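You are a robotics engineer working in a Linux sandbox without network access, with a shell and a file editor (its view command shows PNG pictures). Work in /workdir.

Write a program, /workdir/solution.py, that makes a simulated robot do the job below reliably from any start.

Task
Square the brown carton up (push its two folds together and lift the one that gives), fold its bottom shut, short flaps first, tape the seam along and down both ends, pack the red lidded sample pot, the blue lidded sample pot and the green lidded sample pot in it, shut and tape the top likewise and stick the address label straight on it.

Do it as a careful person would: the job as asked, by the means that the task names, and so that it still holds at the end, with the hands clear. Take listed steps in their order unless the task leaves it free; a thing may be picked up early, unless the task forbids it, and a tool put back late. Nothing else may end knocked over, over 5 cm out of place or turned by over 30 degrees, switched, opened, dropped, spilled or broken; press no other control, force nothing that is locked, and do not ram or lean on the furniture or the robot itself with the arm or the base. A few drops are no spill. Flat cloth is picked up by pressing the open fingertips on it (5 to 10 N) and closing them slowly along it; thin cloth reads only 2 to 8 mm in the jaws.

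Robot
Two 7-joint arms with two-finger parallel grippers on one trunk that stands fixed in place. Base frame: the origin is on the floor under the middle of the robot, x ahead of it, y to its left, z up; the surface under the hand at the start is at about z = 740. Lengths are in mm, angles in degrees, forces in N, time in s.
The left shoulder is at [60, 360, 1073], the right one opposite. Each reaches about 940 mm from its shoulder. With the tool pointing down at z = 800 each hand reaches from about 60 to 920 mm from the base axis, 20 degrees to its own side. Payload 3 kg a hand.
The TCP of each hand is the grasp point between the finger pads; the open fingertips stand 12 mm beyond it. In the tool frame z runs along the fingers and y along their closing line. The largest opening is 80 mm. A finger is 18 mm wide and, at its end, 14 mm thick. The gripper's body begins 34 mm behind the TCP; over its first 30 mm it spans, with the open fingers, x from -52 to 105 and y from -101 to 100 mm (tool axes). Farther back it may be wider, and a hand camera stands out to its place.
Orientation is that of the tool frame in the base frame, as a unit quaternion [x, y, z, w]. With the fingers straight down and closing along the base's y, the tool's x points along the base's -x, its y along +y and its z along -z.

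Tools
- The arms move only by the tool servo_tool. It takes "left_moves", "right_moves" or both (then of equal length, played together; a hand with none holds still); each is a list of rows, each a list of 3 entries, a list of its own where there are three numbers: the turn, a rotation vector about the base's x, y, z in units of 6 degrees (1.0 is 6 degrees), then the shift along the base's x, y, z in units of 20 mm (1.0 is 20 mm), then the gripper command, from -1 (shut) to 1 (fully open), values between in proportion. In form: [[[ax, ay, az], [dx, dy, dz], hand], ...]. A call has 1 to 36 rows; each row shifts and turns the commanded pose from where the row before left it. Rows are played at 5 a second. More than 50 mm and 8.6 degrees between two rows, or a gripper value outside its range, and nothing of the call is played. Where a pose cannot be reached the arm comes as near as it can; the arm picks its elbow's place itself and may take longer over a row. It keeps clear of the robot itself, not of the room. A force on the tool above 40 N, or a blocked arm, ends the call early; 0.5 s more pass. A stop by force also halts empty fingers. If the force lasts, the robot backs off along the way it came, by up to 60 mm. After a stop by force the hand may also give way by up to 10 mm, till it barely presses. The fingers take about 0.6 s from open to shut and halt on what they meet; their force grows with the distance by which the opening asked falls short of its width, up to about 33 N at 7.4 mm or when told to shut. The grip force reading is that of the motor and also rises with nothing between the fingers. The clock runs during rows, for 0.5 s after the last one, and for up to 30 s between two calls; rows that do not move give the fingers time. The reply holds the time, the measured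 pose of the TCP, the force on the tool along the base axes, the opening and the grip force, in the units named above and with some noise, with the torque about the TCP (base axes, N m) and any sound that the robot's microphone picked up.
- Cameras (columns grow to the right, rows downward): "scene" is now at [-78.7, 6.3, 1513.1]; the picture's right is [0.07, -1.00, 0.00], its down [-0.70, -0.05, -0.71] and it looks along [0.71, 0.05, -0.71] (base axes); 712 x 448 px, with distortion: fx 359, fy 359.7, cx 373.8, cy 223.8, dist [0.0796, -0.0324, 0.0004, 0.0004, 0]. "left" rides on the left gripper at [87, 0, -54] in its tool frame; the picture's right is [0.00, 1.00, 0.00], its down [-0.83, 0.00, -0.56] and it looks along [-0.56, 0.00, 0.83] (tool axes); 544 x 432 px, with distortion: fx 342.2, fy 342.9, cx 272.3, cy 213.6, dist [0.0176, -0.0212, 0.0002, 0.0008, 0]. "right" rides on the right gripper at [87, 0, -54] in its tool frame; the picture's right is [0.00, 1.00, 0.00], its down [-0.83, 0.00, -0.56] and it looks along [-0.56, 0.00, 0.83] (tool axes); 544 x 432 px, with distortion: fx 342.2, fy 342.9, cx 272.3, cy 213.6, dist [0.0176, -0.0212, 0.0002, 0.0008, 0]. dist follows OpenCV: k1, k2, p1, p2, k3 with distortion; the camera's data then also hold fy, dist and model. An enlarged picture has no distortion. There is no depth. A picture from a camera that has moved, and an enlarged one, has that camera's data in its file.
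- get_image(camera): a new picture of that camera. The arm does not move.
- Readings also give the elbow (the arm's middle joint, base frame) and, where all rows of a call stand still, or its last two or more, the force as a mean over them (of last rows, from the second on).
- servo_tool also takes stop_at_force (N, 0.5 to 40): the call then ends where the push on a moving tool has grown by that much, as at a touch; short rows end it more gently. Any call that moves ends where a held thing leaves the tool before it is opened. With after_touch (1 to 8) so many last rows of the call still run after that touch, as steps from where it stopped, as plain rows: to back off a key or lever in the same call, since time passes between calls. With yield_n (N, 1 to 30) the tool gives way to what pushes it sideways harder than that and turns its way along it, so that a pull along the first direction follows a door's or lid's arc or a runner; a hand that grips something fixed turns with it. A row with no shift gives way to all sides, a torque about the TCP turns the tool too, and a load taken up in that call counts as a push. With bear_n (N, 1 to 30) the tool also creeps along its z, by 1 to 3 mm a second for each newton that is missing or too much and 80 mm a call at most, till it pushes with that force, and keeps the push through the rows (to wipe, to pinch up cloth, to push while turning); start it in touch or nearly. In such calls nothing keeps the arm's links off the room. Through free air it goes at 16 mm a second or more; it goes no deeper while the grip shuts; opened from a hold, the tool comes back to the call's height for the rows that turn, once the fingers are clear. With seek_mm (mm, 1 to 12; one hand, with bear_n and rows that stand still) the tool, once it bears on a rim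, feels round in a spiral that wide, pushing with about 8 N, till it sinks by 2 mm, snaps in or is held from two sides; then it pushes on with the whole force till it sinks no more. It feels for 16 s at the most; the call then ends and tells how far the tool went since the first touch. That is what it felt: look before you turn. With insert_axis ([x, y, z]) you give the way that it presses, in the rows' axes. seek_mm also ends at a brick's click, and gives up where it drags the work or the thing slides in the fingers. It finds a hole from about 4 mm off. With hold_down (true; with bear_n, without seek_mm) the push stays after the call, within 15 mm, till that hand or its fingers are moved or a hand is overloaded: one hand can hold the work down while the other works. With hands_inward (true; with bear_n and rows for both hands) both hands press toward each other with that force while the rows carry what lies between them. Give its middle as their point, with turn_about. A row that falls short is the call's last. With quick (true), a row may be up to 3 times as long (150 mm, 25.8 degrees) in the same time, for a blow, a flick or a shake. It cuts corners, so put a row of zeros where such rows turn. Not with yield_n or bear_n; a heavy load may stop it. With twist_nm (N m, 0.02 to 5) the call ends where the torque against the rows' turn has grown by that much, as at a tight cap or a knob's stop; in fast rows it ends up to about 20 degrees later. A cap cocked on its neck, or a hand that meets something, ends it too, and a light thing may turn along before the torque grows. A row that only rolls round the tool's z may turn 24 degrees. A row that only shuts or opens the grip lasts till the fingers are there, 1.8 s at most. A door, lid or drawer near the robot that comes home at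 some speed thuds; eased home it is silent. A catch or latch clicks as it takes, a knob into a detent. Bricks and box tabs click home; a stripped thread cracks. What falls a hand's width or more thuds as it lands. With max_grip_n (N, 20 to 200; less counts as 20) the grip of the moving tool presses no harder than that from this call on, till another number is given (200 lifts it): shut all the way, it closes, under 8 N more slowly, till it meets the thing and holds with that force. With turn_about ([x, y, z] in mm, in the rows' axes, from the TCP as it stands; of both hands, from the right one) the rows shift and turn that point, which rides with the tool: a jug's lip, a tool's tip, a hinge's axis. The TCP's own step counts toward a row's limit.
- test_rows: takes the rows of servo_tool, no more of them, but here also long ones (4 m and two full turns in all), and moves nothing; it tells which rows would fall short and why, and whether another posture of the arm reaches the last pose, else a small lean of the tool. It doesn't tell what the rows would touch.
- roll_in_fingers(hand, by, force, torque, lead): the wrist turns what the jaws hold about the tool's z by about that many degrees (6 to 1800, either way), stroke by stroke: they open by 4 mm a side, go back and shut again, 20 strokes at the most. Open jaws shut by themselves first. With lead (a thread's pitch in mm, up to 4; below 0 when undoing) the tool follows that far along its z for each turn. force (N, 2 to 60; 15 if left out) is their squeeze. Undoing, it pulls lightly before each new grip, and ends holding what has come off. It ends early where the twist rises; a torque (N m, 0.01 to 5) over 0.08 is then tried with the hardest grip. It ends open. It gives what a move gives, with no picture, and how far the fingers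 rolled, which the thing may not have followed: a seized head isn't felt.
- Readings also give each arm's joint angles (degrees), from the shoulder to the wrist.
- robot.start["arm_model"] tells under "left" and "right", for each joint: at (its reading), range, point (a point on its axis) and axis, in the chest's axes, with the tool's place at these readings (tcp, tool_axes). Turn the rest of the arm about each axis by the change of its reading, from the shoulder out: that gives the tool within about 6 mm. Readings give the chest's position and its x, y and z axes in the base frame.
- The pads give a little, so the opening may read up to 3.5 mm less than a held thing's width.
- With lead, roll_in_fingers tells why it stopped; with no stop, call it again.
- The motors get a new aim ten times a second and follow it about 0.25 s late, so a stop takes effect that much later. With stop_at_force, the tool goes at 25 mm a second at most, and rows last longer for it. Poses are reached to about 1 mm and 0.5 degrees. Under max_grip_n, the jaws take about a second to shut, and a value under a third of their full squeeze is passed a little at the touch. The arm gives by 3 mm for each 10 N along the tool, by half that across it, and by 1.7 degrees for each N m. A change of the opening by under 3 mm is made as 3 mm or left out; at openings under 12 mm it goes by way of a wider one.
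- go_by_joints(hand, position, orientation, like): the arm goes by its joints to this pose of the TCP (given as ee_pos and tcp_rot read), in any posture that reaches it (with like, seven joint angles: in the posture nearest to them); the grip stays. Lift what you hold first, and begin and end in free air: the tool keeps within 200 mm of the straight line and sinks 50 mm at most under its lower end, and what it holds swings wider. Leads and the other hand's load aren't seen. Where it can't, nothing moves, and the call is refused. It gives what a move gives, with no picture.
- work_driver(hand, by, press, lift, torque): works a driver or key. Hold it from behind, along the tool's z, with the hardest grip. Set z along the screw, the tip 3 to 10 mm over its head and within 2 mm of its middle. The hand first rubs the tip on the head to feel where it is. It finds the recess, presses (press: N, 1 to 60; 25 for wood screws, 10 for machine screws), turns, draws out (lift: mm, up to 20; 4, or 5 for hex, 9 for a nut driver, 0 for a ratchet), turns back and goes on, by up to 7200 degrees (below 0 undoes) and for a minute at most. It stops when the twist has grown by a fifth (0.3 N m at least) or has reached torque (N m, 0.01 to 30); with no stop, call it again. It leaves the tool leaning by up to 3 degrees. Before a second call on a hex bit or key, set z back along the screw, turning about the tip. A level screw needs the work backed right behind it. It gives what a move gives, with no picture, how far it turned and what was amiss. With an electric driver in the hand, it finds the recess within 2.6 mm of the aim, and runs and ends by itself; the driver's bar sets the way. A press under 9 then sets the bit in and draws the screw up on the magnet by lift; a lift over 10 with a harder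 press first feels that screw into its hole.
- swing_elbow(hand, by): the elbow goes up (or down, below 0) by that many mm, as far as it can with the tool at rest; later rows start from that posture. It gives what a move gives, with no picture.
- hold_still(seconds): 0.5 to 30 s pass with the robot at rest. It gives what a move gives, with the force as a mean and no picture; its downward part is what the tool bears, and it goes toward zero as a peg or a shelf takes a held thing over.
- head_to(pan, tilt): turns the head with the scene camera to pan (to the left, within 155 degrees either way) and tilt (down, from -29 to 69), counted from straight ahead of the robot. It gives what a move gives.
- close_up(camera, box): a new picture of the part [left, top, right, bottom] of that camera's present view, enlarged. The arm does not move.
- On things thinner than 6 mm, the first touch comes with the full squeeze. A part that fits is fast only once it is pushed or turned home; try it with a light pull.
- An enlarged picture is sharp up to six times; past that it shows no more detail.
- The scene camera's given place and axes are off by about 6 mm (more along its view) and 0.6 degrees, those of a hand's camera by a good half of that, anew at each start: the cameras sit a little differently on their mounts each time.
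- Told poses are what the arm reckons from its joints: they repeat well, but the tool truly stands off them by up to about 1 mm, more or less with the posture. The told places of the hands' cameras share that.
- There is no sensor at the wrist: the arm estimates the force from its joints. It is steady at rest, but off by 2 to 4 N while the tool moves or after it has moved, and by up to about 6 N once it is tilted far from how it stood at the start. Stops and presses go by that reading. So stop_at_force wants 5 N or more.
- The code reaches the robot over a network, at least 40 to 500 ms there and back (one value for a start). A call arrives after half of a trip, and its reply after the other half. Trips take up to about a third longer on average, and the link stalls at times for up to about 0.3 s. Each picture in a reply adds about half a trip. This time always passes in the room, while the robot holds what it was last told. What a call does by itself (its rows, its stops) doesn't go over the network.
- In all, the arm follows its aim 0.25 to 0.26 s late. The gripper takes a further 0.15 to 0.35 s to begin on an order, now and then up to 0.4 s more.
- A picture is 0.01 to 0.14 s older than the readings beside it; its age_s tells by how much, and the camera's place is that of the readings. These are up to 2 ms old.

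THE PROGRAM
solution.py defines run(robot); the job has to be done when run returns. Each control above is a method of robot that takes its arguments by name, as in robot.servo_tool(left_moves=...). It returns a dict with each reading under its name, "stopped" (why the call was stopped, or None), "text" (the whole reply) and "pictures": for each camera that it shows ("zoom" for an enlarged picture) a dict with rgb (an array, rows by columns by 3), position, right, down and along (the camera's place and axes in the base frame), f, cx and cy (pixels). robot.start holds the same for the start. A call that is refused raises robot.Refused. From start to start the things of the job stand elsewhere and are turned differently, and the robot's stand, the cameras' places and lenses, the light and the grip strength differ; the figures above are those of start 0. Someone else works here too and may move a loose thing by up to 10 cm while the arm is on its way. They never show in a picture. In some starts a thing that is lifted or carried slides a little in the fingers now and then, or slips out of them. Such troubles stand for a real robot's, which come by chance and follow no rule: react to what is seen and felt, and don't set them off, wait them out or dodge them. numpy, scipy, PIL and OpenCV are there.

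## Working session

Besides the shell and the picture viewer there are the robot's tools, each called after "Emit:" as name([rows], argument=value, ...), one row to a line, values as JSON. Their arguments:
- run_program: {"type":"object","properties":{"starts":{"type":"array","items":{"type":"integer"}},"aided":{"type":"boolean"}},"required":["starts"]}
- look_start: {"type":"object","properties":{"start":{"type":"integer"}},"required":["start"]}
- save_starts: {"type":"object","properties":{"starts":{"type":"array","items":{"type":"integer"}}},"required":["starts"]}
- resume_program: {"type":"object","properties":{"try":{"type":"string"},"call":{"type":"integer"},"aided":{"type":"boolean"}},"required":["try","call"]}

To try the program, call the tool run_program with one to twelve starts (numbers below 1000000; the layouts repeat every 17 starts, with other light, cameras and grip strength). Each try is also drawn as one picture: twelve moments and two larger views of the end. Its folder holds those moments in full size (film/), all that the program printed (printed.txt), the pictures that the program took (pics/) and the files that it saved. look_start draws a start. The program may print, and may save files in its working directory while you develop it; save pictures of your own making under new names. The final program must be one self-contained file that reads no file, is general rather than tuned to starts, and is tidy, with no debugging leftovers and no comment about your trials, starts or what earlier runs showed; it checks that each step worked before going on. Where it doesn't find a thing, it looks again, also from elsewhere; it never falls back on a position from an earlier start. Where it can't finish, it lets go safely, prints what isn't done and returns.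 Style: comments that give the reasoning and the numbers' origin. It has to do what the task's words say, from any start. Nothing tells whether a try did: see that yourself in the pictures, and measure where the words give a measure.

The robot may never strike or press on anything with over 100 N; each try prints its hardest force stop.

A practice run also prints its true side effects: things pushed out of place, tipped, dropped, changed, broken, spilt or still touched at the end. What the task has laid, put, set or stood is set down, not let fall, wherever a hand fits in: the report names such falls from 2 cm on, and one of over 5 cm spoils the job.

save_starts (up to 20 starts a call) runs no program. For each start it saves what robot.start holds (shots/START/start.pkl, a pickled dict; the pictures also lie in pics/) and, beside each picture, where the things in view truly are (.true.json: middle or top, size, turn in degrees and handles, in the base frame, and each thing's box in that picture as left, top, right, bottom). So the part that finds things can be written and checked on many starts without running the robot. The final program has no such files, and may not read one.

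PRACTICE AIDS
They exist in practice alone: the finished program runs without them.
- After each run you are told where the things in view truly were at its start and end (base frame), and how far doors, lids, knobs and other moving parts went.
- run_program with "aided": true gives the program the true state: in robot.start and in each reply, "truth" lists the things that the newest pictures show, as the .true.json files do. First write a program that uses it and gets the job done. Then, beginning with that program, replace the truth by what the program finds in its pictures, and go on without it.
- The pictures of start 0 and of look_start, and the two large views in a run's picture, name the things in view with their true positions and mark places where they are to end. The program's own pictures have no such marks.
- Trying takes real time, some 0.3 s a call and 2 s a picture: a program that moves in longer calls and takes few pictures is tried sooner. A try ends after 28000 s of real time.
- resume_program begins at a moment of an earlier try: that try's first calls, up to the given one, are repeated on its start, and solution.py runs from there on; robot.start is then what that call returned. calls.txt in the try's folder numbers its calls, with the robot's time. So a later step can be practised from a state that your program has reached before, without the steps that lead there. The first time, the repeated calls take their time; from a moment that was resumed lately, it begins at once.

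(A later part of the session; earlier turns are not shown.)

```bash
        """Rolls the tape up the far wall, along the seam and down the near wall, where tipping the gun cuts it."""
        arms, frame = self.arms, self.top_frame()

        def grip_of(gun):
            rest = gun.frame(gun.foot + HANDLE_HEIGHT - 2)
            return Pose(rest.point(GUN_GRIP, 0, 0), rest.R @ DOWN, 44)

        def pose(x, z, lean):
            """The roller's axle at x and z from the middle of the seam, the handle leaning toward the robot."""
            gun = frame.R @ rot(-Y, lean) @ np.column_stack([-Z, X, -Y])
            return Pose(frame.point(x, 0, z + CARD / 2) - gun @ ROLLER, gun @ DOWN)

        def roll(*points, step=5):
            arms.move(right=[pose(*point) for point in points], step=step, turn=4)

        def return_gun():
            arms.nudge('left', vec(0, 20, 40), step=15)
            self.park('left')
            here = arms.aim['right'].p
            arms.move(right=[Pose(vec(*here[:2], max(here[2], above.p[2]))), Pose(vec(min(here[0], 620), here[1] - 130, above.p[2]))])
            self.put_back(grip, 250)
            self.park('right')

        self.park('right')
        above = pose(115, 40, -10)
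        grip = self.pick('tape gun', grip_of, 21.8, 170)
        self.release = return_gun
        self.snap('gun lifted')
        arms.move(right=[Pose(vec(650, grip.p[1] + 60, above.p[2])), shifted(above, -130 * Y)])
        self.snap('gun aside')
        arms.move(right=above)
        arms.sounds.clear()
        # The roller's radius is 12.5 mm and the end walls stand at 103.5, so 110 and 9.5 press it on with
        # a few newtons. The tape runs 55 mm down each wall.
        roll((126, 10, -15), (126, -55, -15), step=20)
        roll((118, -55, -15))
        roll((110, -55, -15), step=3)
        roll((110, -35, -15))
        roll((110, -8, -15))
        roll((110, 2, -15), (108, 8, -15), (102, 12, -15), (95, 11, -15))
        roll((85, 9.5, -15), (30, 9.5, -10))
        self.snap('gun mid')
        self.hold_side()
        roll((-50, 9.5, 0), (-90, 9.5, 0), (-100, 11, 0))
        roll((-112, 13, 0), (-122, 6, 20), (-124, -10, 50))
        roll((-113, -12, 52))
        roll((-110, -30, 52))
        roll((-109, -56, 52))
        roll((-130, -50, 35), (-150, -10, 20), (-140, 50, 0), step=10)
        self.snap('gun end')
        self.release = None
        return_gun()
        require('rip' in arms.sounds, 'no tape was heard to come off the roll')

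    def snap(self, kind):
        pass

    # ---- pots

    def pack(self):
        self.park()
        for colour in POT_SLOTS:
            if f'{colour} pot' in self.loose:
                self.pack_pot(colour)
        self.park('right')
        carton = self.look(self.carton)
        views = self.eyes.take(SIDE)
        for colour in POT_SLOTS:
            pot = Pot(carton.x, carton.y, colour=colour, foot=CARTON_FLOOR)
            require(self.eyes.find([pot], views, 90, fixed=carton.solids()), f'the {colour} pot is not in the carton')

    def pack_pot(self, colour):
        """Takes a pot by its lid with leaning fingers and lowers it in tilted, till its foot is 7 mm over the
        floor: the gripper is too wide to go deeper into the carton."""
        arms, frame, name = self.arms, self.top_frame(), f'{colour} pot'
        x, y, heading, tilt, lean = POT_SLOTS[colour]
        height, drop, carry = POT_HEIGHT + TIP - 10.5, 7, 980        # the tips reach 10.5 mm down the lid
        R = leaning(1, lean, -Y)

        def grip_of(pot):
            """Turned as little as lets the open fingers down beside the pot without touching other things."""
            at = pot.frame(pot.foot + height).origin
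            tips = np.array(list(product((-13, 0, 13), (-47, -30, 30, 47), [TIP])))
            turns = sorted(range(-75, 76, 15), key=abs)
            blocked = [hidden(at + tips @ (rot(Z, turn) @ R).T, at + 9999 * Z, self.others(pot)).sum() for turn in turns]
            return Pose(at, rot(Z, turns[np.argmin(blocked)]) @ R, 58)

        arms.move(right=Pose(vec(*grip_of(self.loose[name]).p[:2], carry + 20), R))
        grip = self.pick(name, grip_of, 47, carry - BOARD_TOP - height)
        self.release = lambda: (arms.move(right=Pose(vec(*arms.aim['right'].p[:2], carry))), self.put_back(grip, 190))
        tilted = rot(Z, heading) @ rot(Y, tilt)
        foot = vec(x, y, drop + POT_RADIUS * abs(sind(tilt)))
        foot += rot(Z, heading) @ X * np.sign(tilt) * POT_RADIUS * (1 - cosd(tilt))
        at = frame.point(*(foot + tilted @ Z * height)) + (CARTON_FLOOR - frame.origin[2]) * Z
        arms.move(right=Pose(vec(*at[:2], carry), frame.R @ tilted @ R))
        self.snap('pot held')
        arms.move(right=Pose(at + 25 * Z), step=20)
        arms.move(right=Pose(at), step=5)
        self.release = None
        arms.move(right=Pose(gap=60))
        del self.loose[name]
        arms.move(right=Pose(vec(*at[:2], carry + 10)), step=20)

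    # ---- label

    def stick_label(self):
        """Pinches the label's free end, peels it up and lays it along the top, far end first. It is dabbed
        down, since wiping would drag the carton."""
        arms, top = self.arms, self.top_frame()
        across = 30

        def pinch(frame, x, y, z, pitch, gap):
            return frame.tips((x - LABEL_LENGTH / 2 + 13, y, z), rot(Y, pitch - 90) @ down(Y), gap)

        def poses(feeder):
            frame = feeder.frame(FEEDER_TOP)
            return [view_pose(frame.origin, feeder.yaw, 12, 300), view_pose(frame.origin, feeder.yaw, 12, 190),
                    [pinch(frame, -60, 0, 130, 55, 50), pinch(frame, -45, 0, 25, 32, 50)]]

        def lay(x, z, gap=0):
            return held.correct(pinch(top, x, across, z, 45, gap))

        def dab(x, y, z):
            return top.tips((x, y, z + CARD / 2), rot(Z, 40) @ leaning(-1, 30, -Y), 0, x=FINGER)

        self.park()
        self.feeder = self.approach('left', self.feeder, poses)
        feeder = self.feeder.frame(FEEDER_TOP)
        arms.move(left=[pinch(feeder, -25, 0, 11, 32, 50), pinch(feeder, 0, 0, 11, 32, 50)], step=10)
        arms.move(left=Pose(gap=0))
        arms.move(left=pinch(feeder, 4, 0, 35, 32, 0), step=5)
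        arms.move(left=pinch(feeder, 10, 0, 130, 32, 0), step=15)
        # In the fingers it points along them and droops by about 7 degrees.
        held = Held(0, 0, 0, self.feeder.label(), pinch(feeder, 0, 0, 0, -7, 0))
        arms.move(left=lay(8, 120), right=view_pose(top.point(-10, across, 80), 150, 35, 260), step=25)
        held = self.eyes.in_hand(replace(held, hand=arms.aim['left']), self.eyes.take(['right']))
        require(held, 'the label is not in the hand')
        arms.move(left=lay(8, 70), right=dab(80, -110, 120), step=15)
        arms.move(left=[lay(8, 36), lay(4, 25), lay(1, 19)], step=5)
        arms.move(right=dab(38, 12, 25), step=25)
        arms.move(right=dab(38, 12, -4), step=5)
        arms.move(left=[lay(0, 20, 10)] * 3 + [lay(-16, 22, 10), lay(-30, 30, 10)], step=4)
        arms.move(left=lay(-60, 90, 10), step=20)
        self.park('left')
        arms.move(right=dab(38, 12, 12), step=8)
        arms.move(right=[dab(x, across, z) for x in (38, 12, -12, -38) for z in (12, -4, -4, -4, 12)], step=6)
        arms.move(right=dab(0, -60, 100))
        carton = self.look(self.carton)
        guess = Label(carton.x, carton.y, carton.yaw, CREASE_Z['bottom'] + CARD / 2)
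        label = self.eyes.find([guess], self.eyes.take(SIDE), 60, 30)
        require(label, 'the label is not on the carton')
        print(f'The label lies {abs(label.yaw - carton.yaw):.0f} degrees off the line of the carton.')

    def push_back(self):
        """The carton's near end juts over the table's edge; two fingers on its top slide it back."""
        arms, top, by = self.arms, self.top_frame(), FINAL_X - self.carton.x

        def pose(x, z):
            return shifted(top.tips((0, 0, z + CARD / 2), DOWN, 80), x * X)

        self.park('left')
        arms.move(right=[pose(0, 100), pose(0, 15)])
        arms.move(right=[pose(0, -3), pose(by, -3), pose(by, 15)], step=6)
        self.park()
        require(self.look(replace(self.carton, x=FINAL_X)).x > FINAL_X - 20, 'the carton did not slide')
        self.park()


def run(robot):
    job = Job(robot)
    plan = job.plan()
    for index, (_, step) in enumerate(plan):
        try:
            job.attempt(step)
        except (Failed, robot.Refused) as trouble:
            print(f'Stopped, as {trouble}. Not done: {"; ".join(name for name, _ in plan[index:])}.')
            return
    print('Done.')
E
python3 - <<'E'
s=open('/workdir/src/b_eyes.py').read()
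s=s.replace('''    def refine(self, things''','''    def in_hand(self, held, views):
        """How a carried thing sits in the fingers, or None if it is not there."""
        guesses = [replace(held, x=x, y=y, yaw=yaw) for x, y, yaw in product((-6, 0, 6), (-6, 0, 6), range(-24, 25, 6))]
        guess = max(guesses, key=lambda guess: fitness(guess.solids(), views, 5)[0, 0])
        (held,), (share,) = self.refine([guess], views, blurs=(8, 6, 5, 4, 3, 2, 2, 1.5, 1))
        return held if share > 0.3 else None

    def refine(self, things''')
open('/workdir/src/b_eyes.py','w').write(s)
E
cat > src/dev.py <<'E'

# ======================= development harness =======================
import pickle, os, json, traceback, copy, dataclasses
np.set_printoptions(precision=1, suppress=True, linewidth=200)
CFG = json.load(open('/workdir/cfg.json'))
import builtins
def print(*a, **k):
    with open('log.txt', 'a') as f: builtins.print(*a, file=f)
    if not CFG.get('quiet') or str(a[0]).startswith(('FAILED', 'Not ', 'Done', 'Trying', 'Stopped', 'The label', '!')): builtins.print(*a)
ORDER = []
class Proxy:
    def __init__(s, robot, n):
        s.r, s.n, s.start, s.T, s.shots, s.Refused = robot, n, robot.start, {}, [], robot.Refused
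    def __getattr__(s, name):
        if name.startswith('__'): raise AttributeError(name)
        f = getattr(s.r, name)
        def call(**k):
            n = int(CFG.get('trace', 0)); keys = [a for a in k if a.endswith('_moves')]
            if not n or name != 'servo_tool': return call1(**k)
            line = [x.lineno for x in traceback.extract_stack() if x.name not in ('move', 'both', 'call', 'nudge', 'roll')][-1]
            if not CFG.get('l0', 0) <= line <= CFG.get('l1', 1e9): return call1(**k)
            for i in range(0, len(k[keys[0]]), n):
                r = call1(**{a: (v[i:i + n] if a in keys else v) for a, v in k.items()})
                ang = ''
                if CFG.get('pics'):
                    s.T = {}; s.close_up(camera='scene', box=[280, 130, 520, 280])
                    ang = ' '.join('%s=%.0f' % (''.join(w[0] for w in a.split()), x['now']) for a, x in sorted(s.T.items()) if 'now' in x and (abs(x['now']) > 2.5) and a != 'back wall') + ' ' + str([s.T.get('brown carton', {}).get(a) for a in ('centre', 'yaw', 'tilt')])
                print('    @%d.%d' % (line, i + n), *['%s%s F%s' % (h[0], np.round(r[h + '_ee_pos']).astype(int), np.round(r[h + '_force']).astype(int)) for h in SIDE], ang)
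                if r['stopped'] or 'short by' in r['text']: break
            return r
        def call1(**k):
            r = f(**k); s.n += 1
            where = [(x.name, x.lineno) for x in traceback.extract_stack() if x.name not in ('move', 'both', 'call', 'call1', 'nudge', 'roll')][-1]
            if r.get('stopped') and not k.get('stop_at_force') == 6: print('! STOP', s.n, where, r['stopped'][:110])
            if 'short by' in r['text']: print('! SHORT', s.n, where, [l[-120:] for l in r['text'].split('\n') if 'short by' in l], r['left_joint angles'], r['right_joint angles'])
            if r.get('truth'):
                t = r['truth']; t = t['things'] if isinstance(t, dict) else t
                s.T.update({x['name'].replace('brown carton ', ''): x for x in t})
            for cam in r.get('pictures') or {}: s.shots.append(len(ORDER)); ORDER.append(cam); pickle.dump(ORDER, open('order.pkl', 'wb'))
            if 'left_force' in r:
                for h in SIDE: s.fmax[h] = max(s.fmax[h], np.linalg.norm(r[h + '_force']))
                if CFG.get('forces') and name == 'servo_tool' and max(np.linalg.norm(r[h + '_force']) for h in SIDE) > CFG['forces']: print('    F', where, r['left_force'], r['right_force'], r['right_finger_gap'], [l for l in r['text'].split('\n') if l.startswith('heard')])
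            return r
        return call
def true_carton(T, guess):
    c = T['brown carton']
    if guess.rests_on == 'side':
        w = T.get('left wall') or T.get('right wall')
        yaw = c['yaw']
        if 'left wall' in T and 'right wall' in T:
            d = vec(*T['right wall']['centre']) - T['left wall']['centre']; yaw = np.degrees(np.arctan2(d[1], d[0]))
        return Carton(c['centre'][0], c['centre'][1], yaw, 'side', w['now'] if w else 180 - T['back wall']['now'])
    def pairs(a, b):
        out = [(vec(*T[a + ' %s flap' % e]['pivot']), vec(*T[b + ' %s flap' % e]['pivot'])) for e in ('top', 'bottom') if a + ' %s flap' % e in T and b + ' %s flap' % e in T]
        wa = 'brown carton' if a == 'front' else a + ' wall'
        if wa in T and b + ' wall' in T: out.append((vec(*T[wa]['centre']), vec(*T[b + ' wall']['centre'])))
        return np.array(out).reshape(-1, 2, 3)
    L, W = pairs('left', 'right'), pairs('front', 'back')
    if guess.rests_on == 'end':
        m = (vec(*c['centre']) + T['back wall']['centre']) / 2 if 'back wall' in T else (vec(*T['left wall']['centre']) + T['right wall']['centre']) / 2
        ax = [T[k]['axis'] for k in T if k.startswith(('left ', 'right ')) and 'flap' in k][0]
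        return Carton(m[0], m[1], nearest(np.degrees(np.arctan2(ax[1], ax[0])) - 90, 0, 180), 'end', **ALL_SHUT)
    m = np.concatenate([L, W]).mean((0, 1))
    ang = lambda d: np.degrees(np.arctan2(d[1], d[0]))
    yaw = nearest(ang((L[:, 1] - L[:, 0]).mean(0)), guess.yaw, 180) if len(L) else guess.yaw
    shear = nearest(ang((W[:, 1] - W[:, 0]).mean(0)) - yaw, 90, 180) if len(W) else guess.shear
    fl = [getattr(guess, n) for n in FLAPS]; R = rot(Z, yaw)
    for k, t in T.items():
        if 'flap' in k and t['pivot'][2] > 830:
            d = R.T @ (vec(*t['pivot']) - m)
            fl[(0 if d[0] > 0 else 1) if abs(d[0]) > abs(d[1]) else (2 if d[1] > 0 else 3)] = t['now']
    return Carton(m[0], m[1], yaw, guess.rests_on, shear, *fl)
def true_of(t, T):
    try:
        if isinstance(t, Carton): return true_carton(T, t)
        if isinstance(t, Gun): g = T['red tape gun']; return Gun(*g['handles'][0][:2], g['yaw'])
        if isinstance(t, Pot): return replace(t, x=T[t.colour + ' lidded sample pot']['centre'][0], y=T[t.colour + ' lidded sample pot']['centre'][1])
        if isinstance(t, (Label, Feeder)): l = T['address label']; return replace(t, x=l['centre'][0], y=l['centre'][1], yaw=nearest(l['yaw'] + 90, t.yaw, 180))
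    except Exception: return None
def show(t):
    if t is None: return 'None'
    names = ('x', 'y', 'yaw') + ((('shear',) + (FLAPS if t.rests_on in CREASE_Z else ())) if isinstance(t, Carton) else ())
    s = '%s %s' % (getattr(t, 'rests_on', getattr(t, 'name', 'held')), np.array([getattr(t, n) for n in names]))
    u = true_of(t, JOB[0].arms.robot.T)
    if u:
        e = np.array([getattr(t, n) - getattr(u, n) for n in names]); s += ' err %s' % e
        if abs(e[:4]).max() > 4 or abs(e).max() > 12: s += ' <<<'
    return ' '.join(s.split())
LOOKS = []; STAGE = ['']; JOB = [None]
def wrap(cls, name):
    def deco(f):
        old = getattr(cls, name); setattr(cls, name, lambda s, *a, **k: f(old, s, *a, **k))
    return deco
def caller(): return [x.name for x in traceback.extract_stack() if x.name not in ('<lambda>', '_', 'caller', 'take')][-3:]
@wrap(Eyes, 'take')
def _(old, s, *a, **k):
    r = s.arms.robot; r.shots = []; who = caller()
    if not (who[-1] in ('look', 'survey') and LOOKS and LOOKS[-1]['n'] >= r.n - 1 and LOOKS[-1]['who'] == who): r.T = {}
    v = old(s, *a, **k)
    LOOKS.append(dict(kind=k.pop('kind', who[-1]), who=who, n=r.n, stage=STAGE[0], read={k: v for k, v in s.arms.read.items() if k not in ('pictures', 'truth', 'arm_model')}, shots=r.shots, T=copy.deepcopy(r.T), mounts=s.mounts.copy(), known=s.known.copy(), carton=JOB[0].carton and JOB[0].carton.__dict__, expected=JOB[0].expected and JOB[0].expected.__dict__))
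    pickle.dump(LOOKS, open('looks.pkl', 'wb')); return v
@wrap(Eyes, 'refine')
def _(old, s, *a, **k):
    o = old(s, *a, **k); s.shares = o[1]; s.seen = o[0]; return o
@wrap(Eyes, 'find')
def _(old, s, guesses, views, reach=36, turn=12, fixed=()):
    o = old(s, guesses, views, reach, turn, fixed); t = s.seen[0]
    if not o or not isinstance(t, Carton): print('   find' if o else '! not found', caller()[-1], show(t), 'q %.2f best %.2f' % (s.shares[0], max(fitness(t.solids(), [v], 3, fixed)[0, 0] for v in views)))
    return o
@wrap(Eyes, 'still_there')
def _(old, s, *a, **k):
    o = old(s, *a, **k); print('   still' if o else '! gone', show(s.seen[0]), 'q %.2f d %.1f' % (s.shares[0], s.seen[0].apart(a[0]))); return o
@wrap(Eyes, 'in_hand')
def _(old, s, *a, **k):
    o = old(s, *a, **k); print('   in hand' if o else '! not in hand', show(s.seen[0]), 'q %.2f' % s.shares[0]); return o
@wrap(Job, 'look')
def _(old, s, *a, **k):
    o = old(s, *a, **k); t = show(o); print('!  look' if '<<<' in t else '   look', caller()[-1], t, 'q %.2f' % s.eyes.shares[0]); return o
def snap(job, kind):
    a = job.arms; job.eyes.take(['right'], a.place('right') if kind in ('gun lifted', 'gun aside') else None, 260); LOOKS[-1]['kind'] = kind
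    T = a.robot.T; R, p = a.attitude('right'), a.place('right')
    if kind.startswith('gun') and 'red tape gun' in T:
        g = T['red tape gun']; print('   ', kind, 'handle', R.T @ (vec(*g['handles'][0]) - p), 'centre', R.T @ (vec(*g['centre']) - p), a.gap('right'))
    if kind.startswith('pot'): print('   ', kind, [R.T @ (vec(*t['centre']) - p) for n, t in T.items() if 'pot' in n and t['centre'][2] > 880], a.gap('right'))
Job.snap = snap
def pack_(x):
    if dataclasses.is_dataclass(x): return ('thing', type(x).__name__, x.__dict__)
    return {k: pack_(v) for k, v in x.items()} if isinstance(x, dict) else x
def unpack_(x):
    if isinstance(x, tuple) and x and isinstance(x[0], str) and x[0] == 'thing': return globals()[x[1]](**x[2])
    return {k: unpack_(v) for k, v in x.items()} if isinstance(x, dict) else x
def run(robot):
    st = pickle.load(open(CFG['state'], 'rb')) if CFG.get('state') else None
    p = Proxy(robot, st['n'] if st else 0); p.fmax = {h: 0 for h in SIDE}
    if st and 'left_ee_pos' not in p.start: p.start = st['read']
    job = JOB[0] = Job(p)
    if st:
        job.arms.aim = {h: Pose(*v) for h, v in st['aim'].items()}
        job.__dict__.update(unpack_(st['job'])); job.eyes.mounts[:], job.eyes.known = st['eyes']
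    for i, (name, step) in enumerate(job.plan()):
        if st and i < st['i']: continue
        if i >= CFG.get('stop', 99): return
        if i:
            d = pack_({k: v for k, v in job.__dict__.items() if k not in ('arms', 'eyes', 'release')})
            pickle.dump(dict(i=i, n=p.n, job=d, aim={h: tuple(v) for h, v in job.arms.aim.items()}, read={k: v for k, v in job.arms.read.items() if k not in ('pictures', 'truth')},
                             eyes=(job.eyes.mounts, job.eyes.known)), open('state%02d.pkl' % i, 'wb'))
        STAGE[0] = name; p.fmax = {h: 0 for h in SIDE}
        print('%d %s [call %d t%.0f]' % (i, name, p.n, job.arms.read.get('time', 0)))
        try: job.attempt(step, int(CFG.get('tries', 3)))
        except Exception as e:
            print('FAILED', i, traceback.format_exc(limit=-3)[-900:] if not isinstance(e, Failed) else (e, [f.lineno for f in traceback.extract_tb(e.__traceback__)][1:]))
            p.get_image(camera='scene'); p.close_up(camera='scene', box=[280, 110, 520, 290]); return
        print('   fmax %.0f %.0f' % tuple(p.fmax.values()), job.arms.sounds or ''); job.arms.sounds.clear()
    print('Done.')
E
./mk tries=2; python3 -m pyflakes solution.py 2>/dev/null | head; cat dry.py | head -50
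```

```text
# offline dry run: clearance to the room, between the hands, and IK margins
import sys,json,pickle,numpy as np
K={}; exec(open('/workdir/kin.py').read(),K)
exec(open('/workdir/fit.py').read().split("def obst")[0],K)
exec(open('/workdir/lay.py').read().split("if __name__")[0].replace("exec(open('lib.py').read())",""),K)
exec(''.join(open('/workdir/src/'+f).read() for f in ('a_base.py','b_eyes.py','c_job.py')))
boxpts,sdbox=K['boxpts'],K['sdbox']; H=K['H'][::2]
def cloud(gap):
    F=np.vstack([boxpts(-9,9,gap/2,gap/2+14,-4,12.5,6),boxpts(-9,9,gap/2,gap/2+26,-34,-20,7)]); return np.vstack([F,F*vec(1,-1,1),H])
HB=[(vec(0,0,-69),vec(24,101,35)),(vec(-43,0,-62),vec(9,15,18)),(vec(88,0,-64),vec(17,14,16)),(vec(0,0,-170),vec(40,40,65))]
class Fake:
    Refused=Exception
    def __init__(s,i):
        s.start=pickle.load(open(f'/workdir/shots/{i}/start.pkl','rb')); s.log=[]; s.stage=''
        s.P={h:[vec(*s.start[h+'_ee_pos']),Rotation.from_quat(s.start[h+'_tcp_rot']).as_matrix(),80.] for h in SIDE}; s.held={h:0 for h in SIDE}
    def reply(s):
        r=dict(stopped=None,text='',time=0)
        for h in SIDE: r.update({h+'_ee_pos':s.P[h][0],h+'_tcp_rot':Rotation.from_matrix(s.P[h][1]).as_quat(),h+'_force':[0,0,0],h+'_finger_gap':s.P[h][2],h+'_joint angles':[0]*7})
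        return r
    def servo_tool(s,**k):
        rows={h:k[h+'_moves'] for h in SIDE if h+'_moves' in k}
        import traceback; line=[f.lineno for f in traceback.extract_stack() if f.name not in('move','both','call','nudge','servo_tool','roll')][-1]
        for j in range(len(next(iter(rows.values())))):
            for h in rows:
                t,d,g=rows[h][j]; assert np.linalg.norm(t)*6<8.6 and np.linalg.norm(d)*20<50 and abs(g)<=1
                s.P[h]=[s.P[h][0]+vec(*d)*20,Rotation.from_rotvec(np.radians(vec(*t)*6)).as_matrix()@s.P[h][1],(g+1)*40]
            s.log.append((s.stage,line,{h:tuple(s.P[h]) for h in SIDE}))
        return s.reply()
    def __getattr__(s,n): return lambda **k:s.reply()
def layout(i):
    T=K['truth'](i)
    if 'sample board' not in T:
        T['sample board']=dict(centre=[699,-322,745],size=[230,320,8],yaw=-89); T['red tape gun']=dict(centre=[692,-362,777],size=[307,125,58],yaw=1,handles=[[599,-381,777]])
    L=T['address label']; u=rot(Z,L['yaw']+90)@X
    T.setdefault('label feeder',dict(centre=vec(*L['centre'])+u*33,size=[120,118],yaw=L['yaw'])); T.setdefault('label board',dict(centre=vec(*L['centre'])+u*17,size=[150,180],yaw=L['yaw']))
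    return T
class FakeEyes:
    def __init__(s,T): s.T=T
    def overview(s):
        T=s.T; l,b,g,c=T['address label'],T['sample board'],T['red tape gun'],T['brown carton']
        edge=b['centre'][1]+115/cosd(b['yaw']+90)+(570-b['centre'][0])*np.tan(np.radians(b['yaw']+90))
        return Carton('side',*c['centre'][:2],c['yaw'],2.),vec(*l['centre'][:2],l['yaw']+90),edge,s.pots(),vec(*g['handles'][0][:2],g['yaw'])
    def pots(s): return {c:vec(*s.T[c+' lidded sample pot']['centre'][:2]) for c in POT_SLOTS}
    def collect(s,*a): pass
    def __getattr__(s,n): return lambda *a,**k:(a[1] if n=='pot' else a[0])
def dry(i):
    T=layout(i); f=Fake(i); job=Job(f); job.eyes=FakeEyes(T)
    for n,(name,step) in enumerate(job.plan()):
        f.stage=n; step()
    return T,f.log
```

Emit:
run_program(starts=[1,7], aided=true)

```text
start 1: the program ran to its end; ended at 764 s after 372 calls; force stops 0; side effects: none; picture: runs/061_start1/film.png
truly, at the start (base frame, mm): brown carton middle [714.0, 65.0, 742.0], turned -94.0 degrees; red lidded sample pot middle [594.0, -214.0, 770.0], turned -96.0 degrees; brown carton inside top [665.0, 68.0, 813.0], turned -94.0 degrees; blue lidded sample pot middle [673.0, -222.0, 770.0], turned -96.0 degrees; green lidded sample pot middle [752.0, -230.0, 770.0], turned -96.0 degrees; address label middle [689.0, 310.0, 823.0], turned -83.0 degrees; brown carton left bottom flap middle [629.0, 101.0, 748.0], turned to 0.0 degrees (shut 90.0, open 0.0); label feeder middle [722.0, 314.0, 785.0], turned -83.0 degrees; brown carton front bottom flap middle [623.0, 71.0, 742.0], turned to 0.0 degrees (shut 90.0, open 0.0); brown carton left wall middle [716.0, 95.0, 748.0], turned to 2.0 degrees (shut 90.0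, open 0.0); label board middle [706.0, 312.0, 744.0], turned -83.0 degrees; red tape gun middle [698.0, -350.0, 777.0], turned -6.0 degrees; brown carton left top flap middle [803.0, 89.0, 748.0], turned to 0.0 degrees (shut 90.0, open 0.0); sample board middle [709.0, -311.0, 744.0], turned -96.0 degrees; brown carton front top flap middle [805.0, 58.0, 742.0], turned to 0.0 degrees (shut 90.0, open 0.0); brown carton right wall middle [702.0, -105.0, 744.0], turned to 2.0 degrees (shut 90.0, open 0.0)
truly, at the end (base frame, mm): brown carton middle [640.0, -57.0, 797.0], turned 168.0 degrees; address label middle [654.0, 45.0, 855.0], turned -102.0 degrees; label feeder middle [726.0, 315.0, 785.0], turned -83.0 degrees; red tape gun middle [701.0, -351.0, 777.0], turned -6.0 degrees; sample board middle [710.0, -312.0, 744.0], turned -96.0 degrees; label board middle [710.0, 313.0, 744.0], turned -83.0 degrees; brown carton front top flap middle [647.0, -22.0, 853.0], turned to 90.2 degrees (shut 90.0, open 0.0); brown carton back top flap middle [655.0, 50.0, 853.0], turned to 90.3 degrees (shut 90.0, open 0.0); brown carton right top flap middle [587.0, 29.0, 849.0], turned to 89.9 degrees (shut 90.0, open 0.0); brown carton back wall middle [663.0, 85.0, 797.0], turned to 92.8 degrees (shut 90.0, open 0.0); brown carton left top flap middle [716.0, -1.0, 849.0], turned to 89.9 degrees (shut 90.0, open 0.0); brown carton right wall middle [552.0, 35.0, 797.0], turned to 87.2 degrees (shut 90.0, open 0.0)
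truly, parts that move: brown carton left bottom flap turns from 90 (shut) to 0 (open) degrees: 0 at the start, 0 to 172 on the way, 89.7 at the end; brown carton front bottom flap turns from 90 (shut) to 0 (open) degrees: 0 at the start, -0.2 to 90.4 on the way, 90 at the end; brown carton left wall turns from 90 (shut) to 0 (open) degrees: 2 at the start, 2 to 135 on the way, 87.2 at the end; brown carton left top flap turns from 90 (shut) to 0 (open) degrees: 0 at the start, -107.4 to 136.2 on the way, 89.9 at the end; brown carton front top flap turns from 90 (shut) to 0 (open) degrees: 0 at the start, -124.4 to 90.3 on the way, 90.2 at the end; brown carton right wall turns from 90 (shut) to 0 (open) degrees: 2 at the start, 2 to 135 on the way, 87.2 at the end; brown carton right bottom flap turns from 90 (shut) to 0 (open) degrees: -0 at the start, -0 to 172 on the way, 89.7 at the end; brown carton back bottom flap turns from 90 (shut) to 0 (open) degrees: 0 at the start, 0 to 90.3 on the way, 90 at the end
9 0. ] err [-1.2 -0.9 0. ] q 0.64 best 1.08
   still green pot [ 750.6 -231.4 0. ] err [-1.4 -1.4 0. ] q 0.71 d 0.5
    pot held [array([-9.8, -0. , 21. ])] 46.4
   look pack bottom [605. 8.6 -5.1 92.7 -51.4 -54.9 -64.2 -63.8] err [-0.8 0.6 -0. 0. 2. 0.4 -0.9 -0.4] q 0.52
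   find pack red pot [624.5 -33.2 0. ] err [-3.5 1.8 0. ] q 0.44 best 1.06
   find pack blue pot [648.7 20.8 0. ] err [-1.3 0.8 0. ] q 0.60 best 0.96
   find pack green pot [558.9 13.7 0. ] err [-1.1 0.7 0. ] q 0.61 best 1.02
   fmax 2 8 
9 fold the short top flaps [call 239 t475]
   look fold_top_ends bottom [605.6 8.8 -5.3 92.7 68.7 67.1 -64.5 -63.8] err [-0.6 0.4 -0.1 -0.1 -0.9 -2.4 -1.3 -0.4] q 0.51
   fmax 5 4 
10 shut and tape the top [call 252 t507]
   look shut_in_turn bottom [605. 7.9 -5.1 92.6 90. 90. 90. -63.5] err [-0.8 0.1 -0. -0. 0. 0. -0.3 -0.2] q 0.54
   look hold_seam bottom [605.5 8.8 -4.8 92.6 90. 90. 40.6 90. ] err [-1. 0.4 -0.1 -0.1 0. 0. 0.1 -0.3] q 0.52
   look hold_seam bottom [605.4 7.8 -4.2 92.7 90. 90. 90. 90. ] err [-1.1 -0.2 0.3 0.2 0. 0. -0.3 -0.3] q 0.62
   find approach tape gun [ 604.4 -361.4 -5.9] err [-0.6 -0.4 0.1] q 0.78 best 0.68
   still tape gun [ 607.1 -361.8 -5.7] err [ 2.1 -0.8 0.3] q 0.72 d 2.8
    gun lifted handle [58.  -0.5 -3.2] centre [-35.7  17.1  -3.8] 21.8
    gun aside handle [57.6  0.4 -3.6] centre [-35.9  17.2  -3.7] 21.8
    gun mid handle [57.4 -0.1 -2.9] centre [-36.1  17.1  -3.5] 21.8
    gun end handle [58.1  0.9 -3.2] centre [-36.   17.3  -3.5] 21.8
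   look seal bottom [605.6 10.7 -4.5 93. 90. 90. 90. 90. ] err [-0.9 0.2 -0.3 0.8 0. 0. -0.3 -0.3] q 0.44
   fmax 17 14 ['rip', 'snap', 'rip', 'rip', 'rip', 'rip', 'rip', 'rip', 'rip', 'rip', 'rip', 'rip', 'rip', 'snap', 'rip', 'snap']
11 stick the label on [call 328 t669]
   find approach label feeder [689.7 311.7 7.3] err [0.7 1.7 0.3] q 0.77 best 1.10
   find approach label feeder [689.6 312.2 7.4] err [0.6 2.2 0.4] q 0.61 best 1.01
   still label feeder [686.7 312.4 7.9] err [-2.3 2.4 0.9] q 0.55 d 3.0
   in hand held [-2.9 5.4 -0.2] q 0.72
   look stick_label bottom [604.1 11. -4.2 92.8 90. 90. 90. 90. ] err [-0.7 0.2 -0. 0.1 0.1 0.1 -0.3 -0.2] q 0.43
   find stick_label label [603.5 42.6 -4.5] err [-0.5 0.6 0.5] q 0.76 best 1.08
The label lies 0 degrees off the line of the carton.
   fmax 5 9 
12 push the carton back from the edge [call 360 t736]
   look push_back bottom [650.3 14.5 -11.9 92.7 90. 90. 90. 90. ] err [-1.1 0.5 -0. 0.1 0.1 0.1 -0.3 -0.2] q 0.48
   fmax 3 3 
Done.

start 7: the program ran to its end; ended at 858 s after 397 calls; force stops 0; side effects: none; picture: runs/061_start7/film.png
truly, at the start (base frame, mm): brown carton middle [726.0, 122.0, 742.0], turned -110.0 degrees; red lidded sample pot middle [592.0, -167.0, 770.0], turned -96.0 degrees; brown carton inside top [680.0, 138.0, 813.0], turned -110.0 degrees; blue lidded sample pot middle [672.0, -175.0, 770.0], turned -96.0 degrees; green lidded sample pot middle [751.0, -182.0, 770.0], turned -96.0 degrees; address label middle [698.0, 365.0, 823.0], turned -72.0 degrees; red tape gun middle [698.0, -302.0, 777.0], turned -5.0 degrees; sample board middle [708.0, -263.0, 744.0], turned -96.0 degrees; label feeder middle [729.0, 375.0, 785.0], turned -72.0 degrees;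 brown carton right wall middle [669.0, -39.0, 744.0], turned to 2.0 degrees (shut 90.0, open 0.0); brown carton left bottom flap middle [654.0, 180.0, 748.0], turned to 0.0 degrees (shut 90.0, open 0.0); brown carton right top flap middle [752.0, -68.0, 744.0], turned to -0.0 degrees (shut 90.0, open 0.0); label board middle [714.0, 370.0, 744.0], turned -72.0 degrees; brown carton back wall middle [680.0, -10.0, 751.0], turned to 178.0 degrees (shut 90.0, open 0.0); brown carton front bottom flap middle [640.0, 152.0, 742.0], turned to 0.0 degrees (shut 90.0, open 0.0); brown carton back top flap middle [766.0, -40.0, 751.0], turned to 0.0 degrees (shut 90.0, open 0.0)
truly, at the end (base frame, mm): brown carton middle [649.0, -12.0, 797.0], turned 170.0 degrees; address label middle [659.0, 88.0, 855.0], turned -100.0 degrees; label feeder middle [729.0, 375.0, 785.0], turned -72.0 degrees; red tape gun middle [699.0, -302.0, 777.0], turned -6.0 degrees; label board middle [714.0, 370.0, 744.0], turned -72.0 degrees; sample board middle [708.0, -264.0, 744.0], turned -96.0 degrees; brown carton back top flap middle [660.0, 95.0, 853.0], turned to 90.3 degrees (shut 90.0, open 0.0); brown carton right top flap middle [592.0, 72.0, 849.0], turned to 89.9 degrees (shut 90.0, open 0.0); brown carton back wall middle [666.0, 130.0, 797.0], turned to 92.7 degrees (shut 90.0, open 0.0); brown carton right wall middle [557.0, 76.0, 797.0], turned to 87.3 degrees (shut 90.0, open 0.0); brown carton front top flap middle [654.0, 23.0, 853.0], turned to 90.2 degrees (shut 90.0, open 0.0); brown carton left top flap middle [722.0, 47.0, 849.0], turned to 89.9 degrees (shut 90.0, open 0.0)
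truly, parts that move: brown carton right wall turns from 90 (shut) to 0 (open) degrees: 2 at the start, 2 to 135 on the way, 87.3 at the end; brown carton left bottom flap turns from 90 (shut) to 0 (open) degrees: 0 at the start, 0 to 172 on the way, 89.7 at the end; brown carton right top flap turns from 90 (shut) to 0 (open) degrees: -0 at the start, -109.2 to 136.2 on the way, 89.9 at the end; brown carton back wall turns from 90 (shut) to 0 (open) degrees: 178 at the start, 45 to 178 on the way, 92.7 at the end; brown carton front bottom flap turns from 90 (shut) to 0 (open) degrees: 0 at the start, -0.2 to 90.4 on the way, 90 at the end; brown carton back top flap turns from 90 (shut) to 0 (open) degrees: 0 at the start, -123.7 to 90.5 on the way, 90.3 at the end; brown carton left wall turns from 90 (shut) to 0 (open) degrees: 2 at the start, 2 to 135 on the way, 87.3 at the end; brown carton right bottom flap turns from 90 (shut) to 0 (open) degrees: -0 at the start, -0 to 172 on the way, 89.7 at the end
180.6 0. ] err [0.1 1.4 0. ] q 0.60 best 1.11
   still green pot [ 749.9 -180.7 0. ] err [-0.1 1.3 0. ] q 0.65 d 0.2
    pot held [array([-5.4,  0.4, 22.1])] 46.2
   look pack bottom [603.4 56. -10. 92.7 -51.5 -54.3 -63.9 -63.2] err [-0.1 0.3 -0.4 0.6 2.5 0.5 -0.5 0.1] q 0.53
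   find pack red pot [619.9 11.1 0. ] err [-3.1 1.1 0. ] q 0.42 best 1.06
   find pack blue pot [661. 65.1 0. ] err [-1. -0.9 0. ] q 0.64 best 1.02
   find pack green pot [551.3 65.5 0. ] err [0.3 0.5 0. ] q 0.65 best 1.03
   fmax 5 5 
9 fold the short top flaps [call 264 t554]
   look fold_top_ends bottom [601.9 56.1 -10.3 92.7 71.6 67.3 -63.7 -62.9] err [-0.1 0.2 -0.3 -0.2 -0.8 -2.9 -0.4 0.3] q 0.53
   fmax 5 7 
10 shut and tape the top [call 277 t588]
   look shut_in_turn bottom [601.2 56. -9.8 93.2 90. 90. 90. -63.2] err [-0. 1. -0.2 0.8 0. 0. -0.3 0. ] q 0.54
   look hold_seam bottom [602.1 54.9 -9.9 92.6 90. 90. 40.3 90. ] err [ 0.6 -0.1 -0.3 -0.1 0. 0. -0.3 -0.3] q 0.56
   look hold_seam bottom [601.6 55.2 -9.6 92.5 90. 90. 90. 90. ] err [ 0.1 0.2 0. -0.3 0. 0. -0.3 -0.3] q 0.59
   find approach tape gun [ 603.7 -309.4 -6. ] err [ 0.7 0.6 -0. ] q 0.87 best 0.69
   still tape gun [ 605.7 -309.6 -6. ] err [ 2.7 0.4 -0. ] q 0.87 d 2.0
    gun lifted handle [58.6  0.4 -1.6] centre [-35.1  17.4  -1.4] 22.0
    gun aside handle [58.3 -0.4 -2.1] centre [-35.   17.6  -2.4] 22.0
    gun mid handle [59.1 -0.2 -2.8] centre [-35.3  16.9  -2.2] 22.0
    gun end handle [58.7 -0.3 -2.3] centre [-34.4  16.5  -2.5] 22.0
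   look seal bottom [601.1 58. -9.8 93. 90. 90. 90. 90. ] err [-0.4 0.5 -0.4 0.5 0. 0. -0.3 -0.3] q 0.47
   fmax 24 18 ['rip', 'rip', 'rip', 'rip', 'rip', 'rip', 'rip', 'rip', 'rip', 'rip', 'rip', 'snap', 'rip', 'snap']
11 stick the label on [call 353 t758]
   find approach label feeder [697.7 363.6 17.4] err [-0.3 -1.4 -0.6] q 0.78 best 1.13
   find approach label feeder [697.6 364.7 17.4] err [-0.4 -0.3 -0.6] q 0.73 best 1.01
   still label feeder [698.6 366.5 17.7] err [ 0.6 1.5 -0.3] q 0.55 d 2.1
   in hand held [1.9 2.3 0. ] q 0.62
   look stick_label bottom [598.1 59.2 -9.6 92.9 90. 90. 90. 90. ] err [-0.7 0.2 -0.5 0.3 0.1 0.1 -0.3 -0.2] q 0.47
   find stick_label label [600.9 88.3 -9.7] err [-0.1 0.3 -0.7] q 0.79 best 1.07
The label lies 0 degrees off the line of the carton.
   fmax 6 12 
12 push the carton back from the edge [call 385 t830]
   look push_back bottom [657.2 59. -9.9 92.5 90. 90. 90. 90. ] err [-0.3 0. -0.3 -0.2 0.1 0.1 -0.3 -0.2] q 0.50
   fmax 3 4 
Done.
```

```bash
cd /workdir; head -62 runs/061_start7/log.txt | cut -c1-190; grep -n "^!\|Trying" runs/061_start1/log.txt | cut -c1-200
```

```text
0 find the things [call 0 t0]
   find everywhere tape gun [ 601.7 -310.4 -5.6] err [-1.3 0.6 -0.6] q 0.71 best 1.01
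   find everywhere red pot [ 591. -166.5 0. ] err [-1. 0.5 0. ] q 0.74 best 1.10
   find everywhere blue pot [ 670.6 -174.3 0. ] err [-1.4 0.7 0. ] q 0.67 best 1.07
   find everywhere green pot [ 749.4 -182.3 0. ] err [-1.6 -0.3 0. ] q 0.69 best 1.18
   fmax 5 3 
1 square the carton [call 16 t19]
   still side [ 726.8 122.1 -109.5 2. ] err [-0.2 0.1 0. 0. ] q 0.38 d 1.6
   look slide_flat side [577.3 135. -90. 2. ] err [ 0.3 -1. -0.3 0. ] q 0.43
   look push_folds side [577.7 85.2 -90.3 34.4] err [-0.3 -0.8 -0. 0.1] q 0.42
   look overfold side [577.7 32.3 -90.5 82. ] err [-0.3 0.3 -0.2 0.2] q 0.48
   fmax 32 32 
2 stand the carton bottom up [call 58 t119]
   look stand_up flaps [601.8 56.1 90.5 88.5 -0.6 2.9 -0.2 -0. ] err [-0.2 -0.3 -0.1 0.2 -0.6 2.9 -0.4 -0. ] q 0.40
   fmax 10 13 
3 fold the short bottom flaps [call 68 t146]
   look fold_bottom_ends flaps [601.9 55.8 91. 88.2 90. 90. 0.1 -0.7] err [-0.4 -0.2 0.2 -0.1 -1.1 -0.3 -0.1 -0.7] q 0.39
   fmax 8 8 
4 turn the seam toward the robot [call 77 t165]
   look turn_lengthwise flaps [610.5 57. -8.9 86.6 90. 90. -1.6 0.6] err [-0.7 -0.5 -0.1 -0.9 -0.2 -1. -1.6 0.8] q 0.43
   fmax 2 4 
5 shut and tape the bottom [call 89 t192]
   look hold_seam flaps [611.8 57.3 -9.2 86.6 90. 90. 41.6 90. ] err [ 0.3 0.6 -0.1 -0.8 -0.2 -1. -1.1 2.1] q 0.50
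   look hold_seam flaps [613.1 55.9 -6.9 87.2 90. 90. 90. 90. ] err [ 1.8 -0.1 0.4 -0.2 -0.2 -1. -0.3 -0.3] q 0.50
   find approach tape gun [ 603.3 -310.2 -5.7] err [0.3 0.8 0.3] q 0.86 best 0.70
   still tape gun [ 605.1 -309.9 -5.7] err [2.1 1.1 0.3] q 0.85 d 1.8
    gun lifted handle [58.1 -0.1 -3.2] centre [-35.7  17.   -3. ] 22.0
    gun aside handle [57.9 -0.3 -2.2] centre [-35.5  17.5  -1.3] 22.0
    gun mid handle [59.1  0.1 -3. ] centre [-34.4  17.   -1.7] 22.0
    gun end handle [58.7 -0.1 -2.2] centre [-35.3  17.   -2.2] 22.0
   look seal flaps [611. 59.3 -7.3 86.9 90. 90. 90. 90. ] err [-0.5 -0.1 -0. -0.4 -0.2 -0.9 -0.3 -0.2] q 0.43
   fmax 18 10 ['rip', 'rip', 'rip', 'rip', 'rip', 'rip', 'rip', 'rip', 'rip', 'rip', 'snap']
6 turn the carton over [call 156 t337]
   look turn_over end [648.9 52. -0.7 89.8] err [-0.6 -3.5 -0.1 -0.2] q 0.44
   look turn_over bottom [605.2 56.2 -8.9 92.7 0.3 0. 1.1 1.4] err [-0.3 0.2 -0.5 0.3 -0.2 0. -0.3 -0. ] q 0.44
   fmax 7 7 
7 open the top flaps [call 176 t390]
   look splay bottom [603.4 56.2 -9.9 92.6 -51.4 -54.3 -63.8 -63. ] err [-0.1 0.5 -0.3 0.5 2.6 0.6 -0.4 0.3] q 0.53
   fmax 10 10 
8 pack the pots [call 191 t428]
   find approach red pot [ 592.6 -165.1 0. ] err [0.6 1.9 0. ] q 0.66 best 1.12
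   still red pot [ 592.1 -165. 0. ] err [0.1 2. 0. ] q 0.72 d 0.5
! SHORT 202 ('pack_pot', 1406) ['oached as far as the arm can: row 4 (row 4: joint 1 at its end (1 is at the shoulder); short by 16.0 mm and 3.0 degrees)'] [-24.8, -9.2, 21.7, 127.1, 3.8, 61
Trying again: a pose was out of reach.
   look attempt bottom [603.3 56.1 -10. 92.5 -51. -54.1 -63.8 -63.1] err [-0.2 0.4 -0.4 0.5 3. 0.8 -0.4 0.2] q 0.54
   find approach red pot [ 592.7 -164.9 0. ] err [-0.3 1.1 0. ] q 0.66 best 1.12
   still red pot [ 592.5 -164.7 0. ] err [-0.5 1.3 0. ] q 0.71 d 0.3
    pot held [array([-6.9, -0.1, 20.7])] 46.8
   find approach blue pot [ 671.6 -173.1 0. ] err [-0.4 1.9 0. ] q 0.66 best 1.03
   still blue pot [ 671.5 -172.8 0. ] err [-0.5 2.2 0. ] q 0.73 d 0.3
    pot held [array([-4.9,  0.4, 22.4])] 46.8
   find approach green pot [ 750.1 -180.6 0. ] err [0.1 1.4 0. ] q 0.60 best 1.11
   still green pot [ 749.9 -180.7 0. ] err [-0.1 1.3 0. ] q 0.65 d 0.2
    pot held [array([-5.4,  0.4, 22.1])] 46.2
   look pack bottom [603.4 56. -10. 92.7 -51.5 -54.3 -63.9 -63.2] err [-0.1 0.3 -0.4 0.6 2.5 0.5 -0.5 0.1] q 0.53
   find pack red pot [619.9 11.1 0. ] err [-3.1 1.1 0. ] q 0.42 best 1.06
   find pack blue pot [661. 65.1 0. ] err [-1. -0.9 0. ] q 0.64 best 1.02
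   find pack green pot [551.3 65.5 0. ] err [0.3 0.5 0. ] q 0.65 best 1.03
   fmax 5 5 
9 fold the short top flaps [call 264 t554]
   look fold_top_ends bottom [601.9 56.1 -10.3 92.7 71.6 67.3 -63.7 -62.9] err [-0.1 0.2 -0.3 -0.2 -0.8 -2.9 -0.4 0.3] q 0.53
   fmax 5 7 
```

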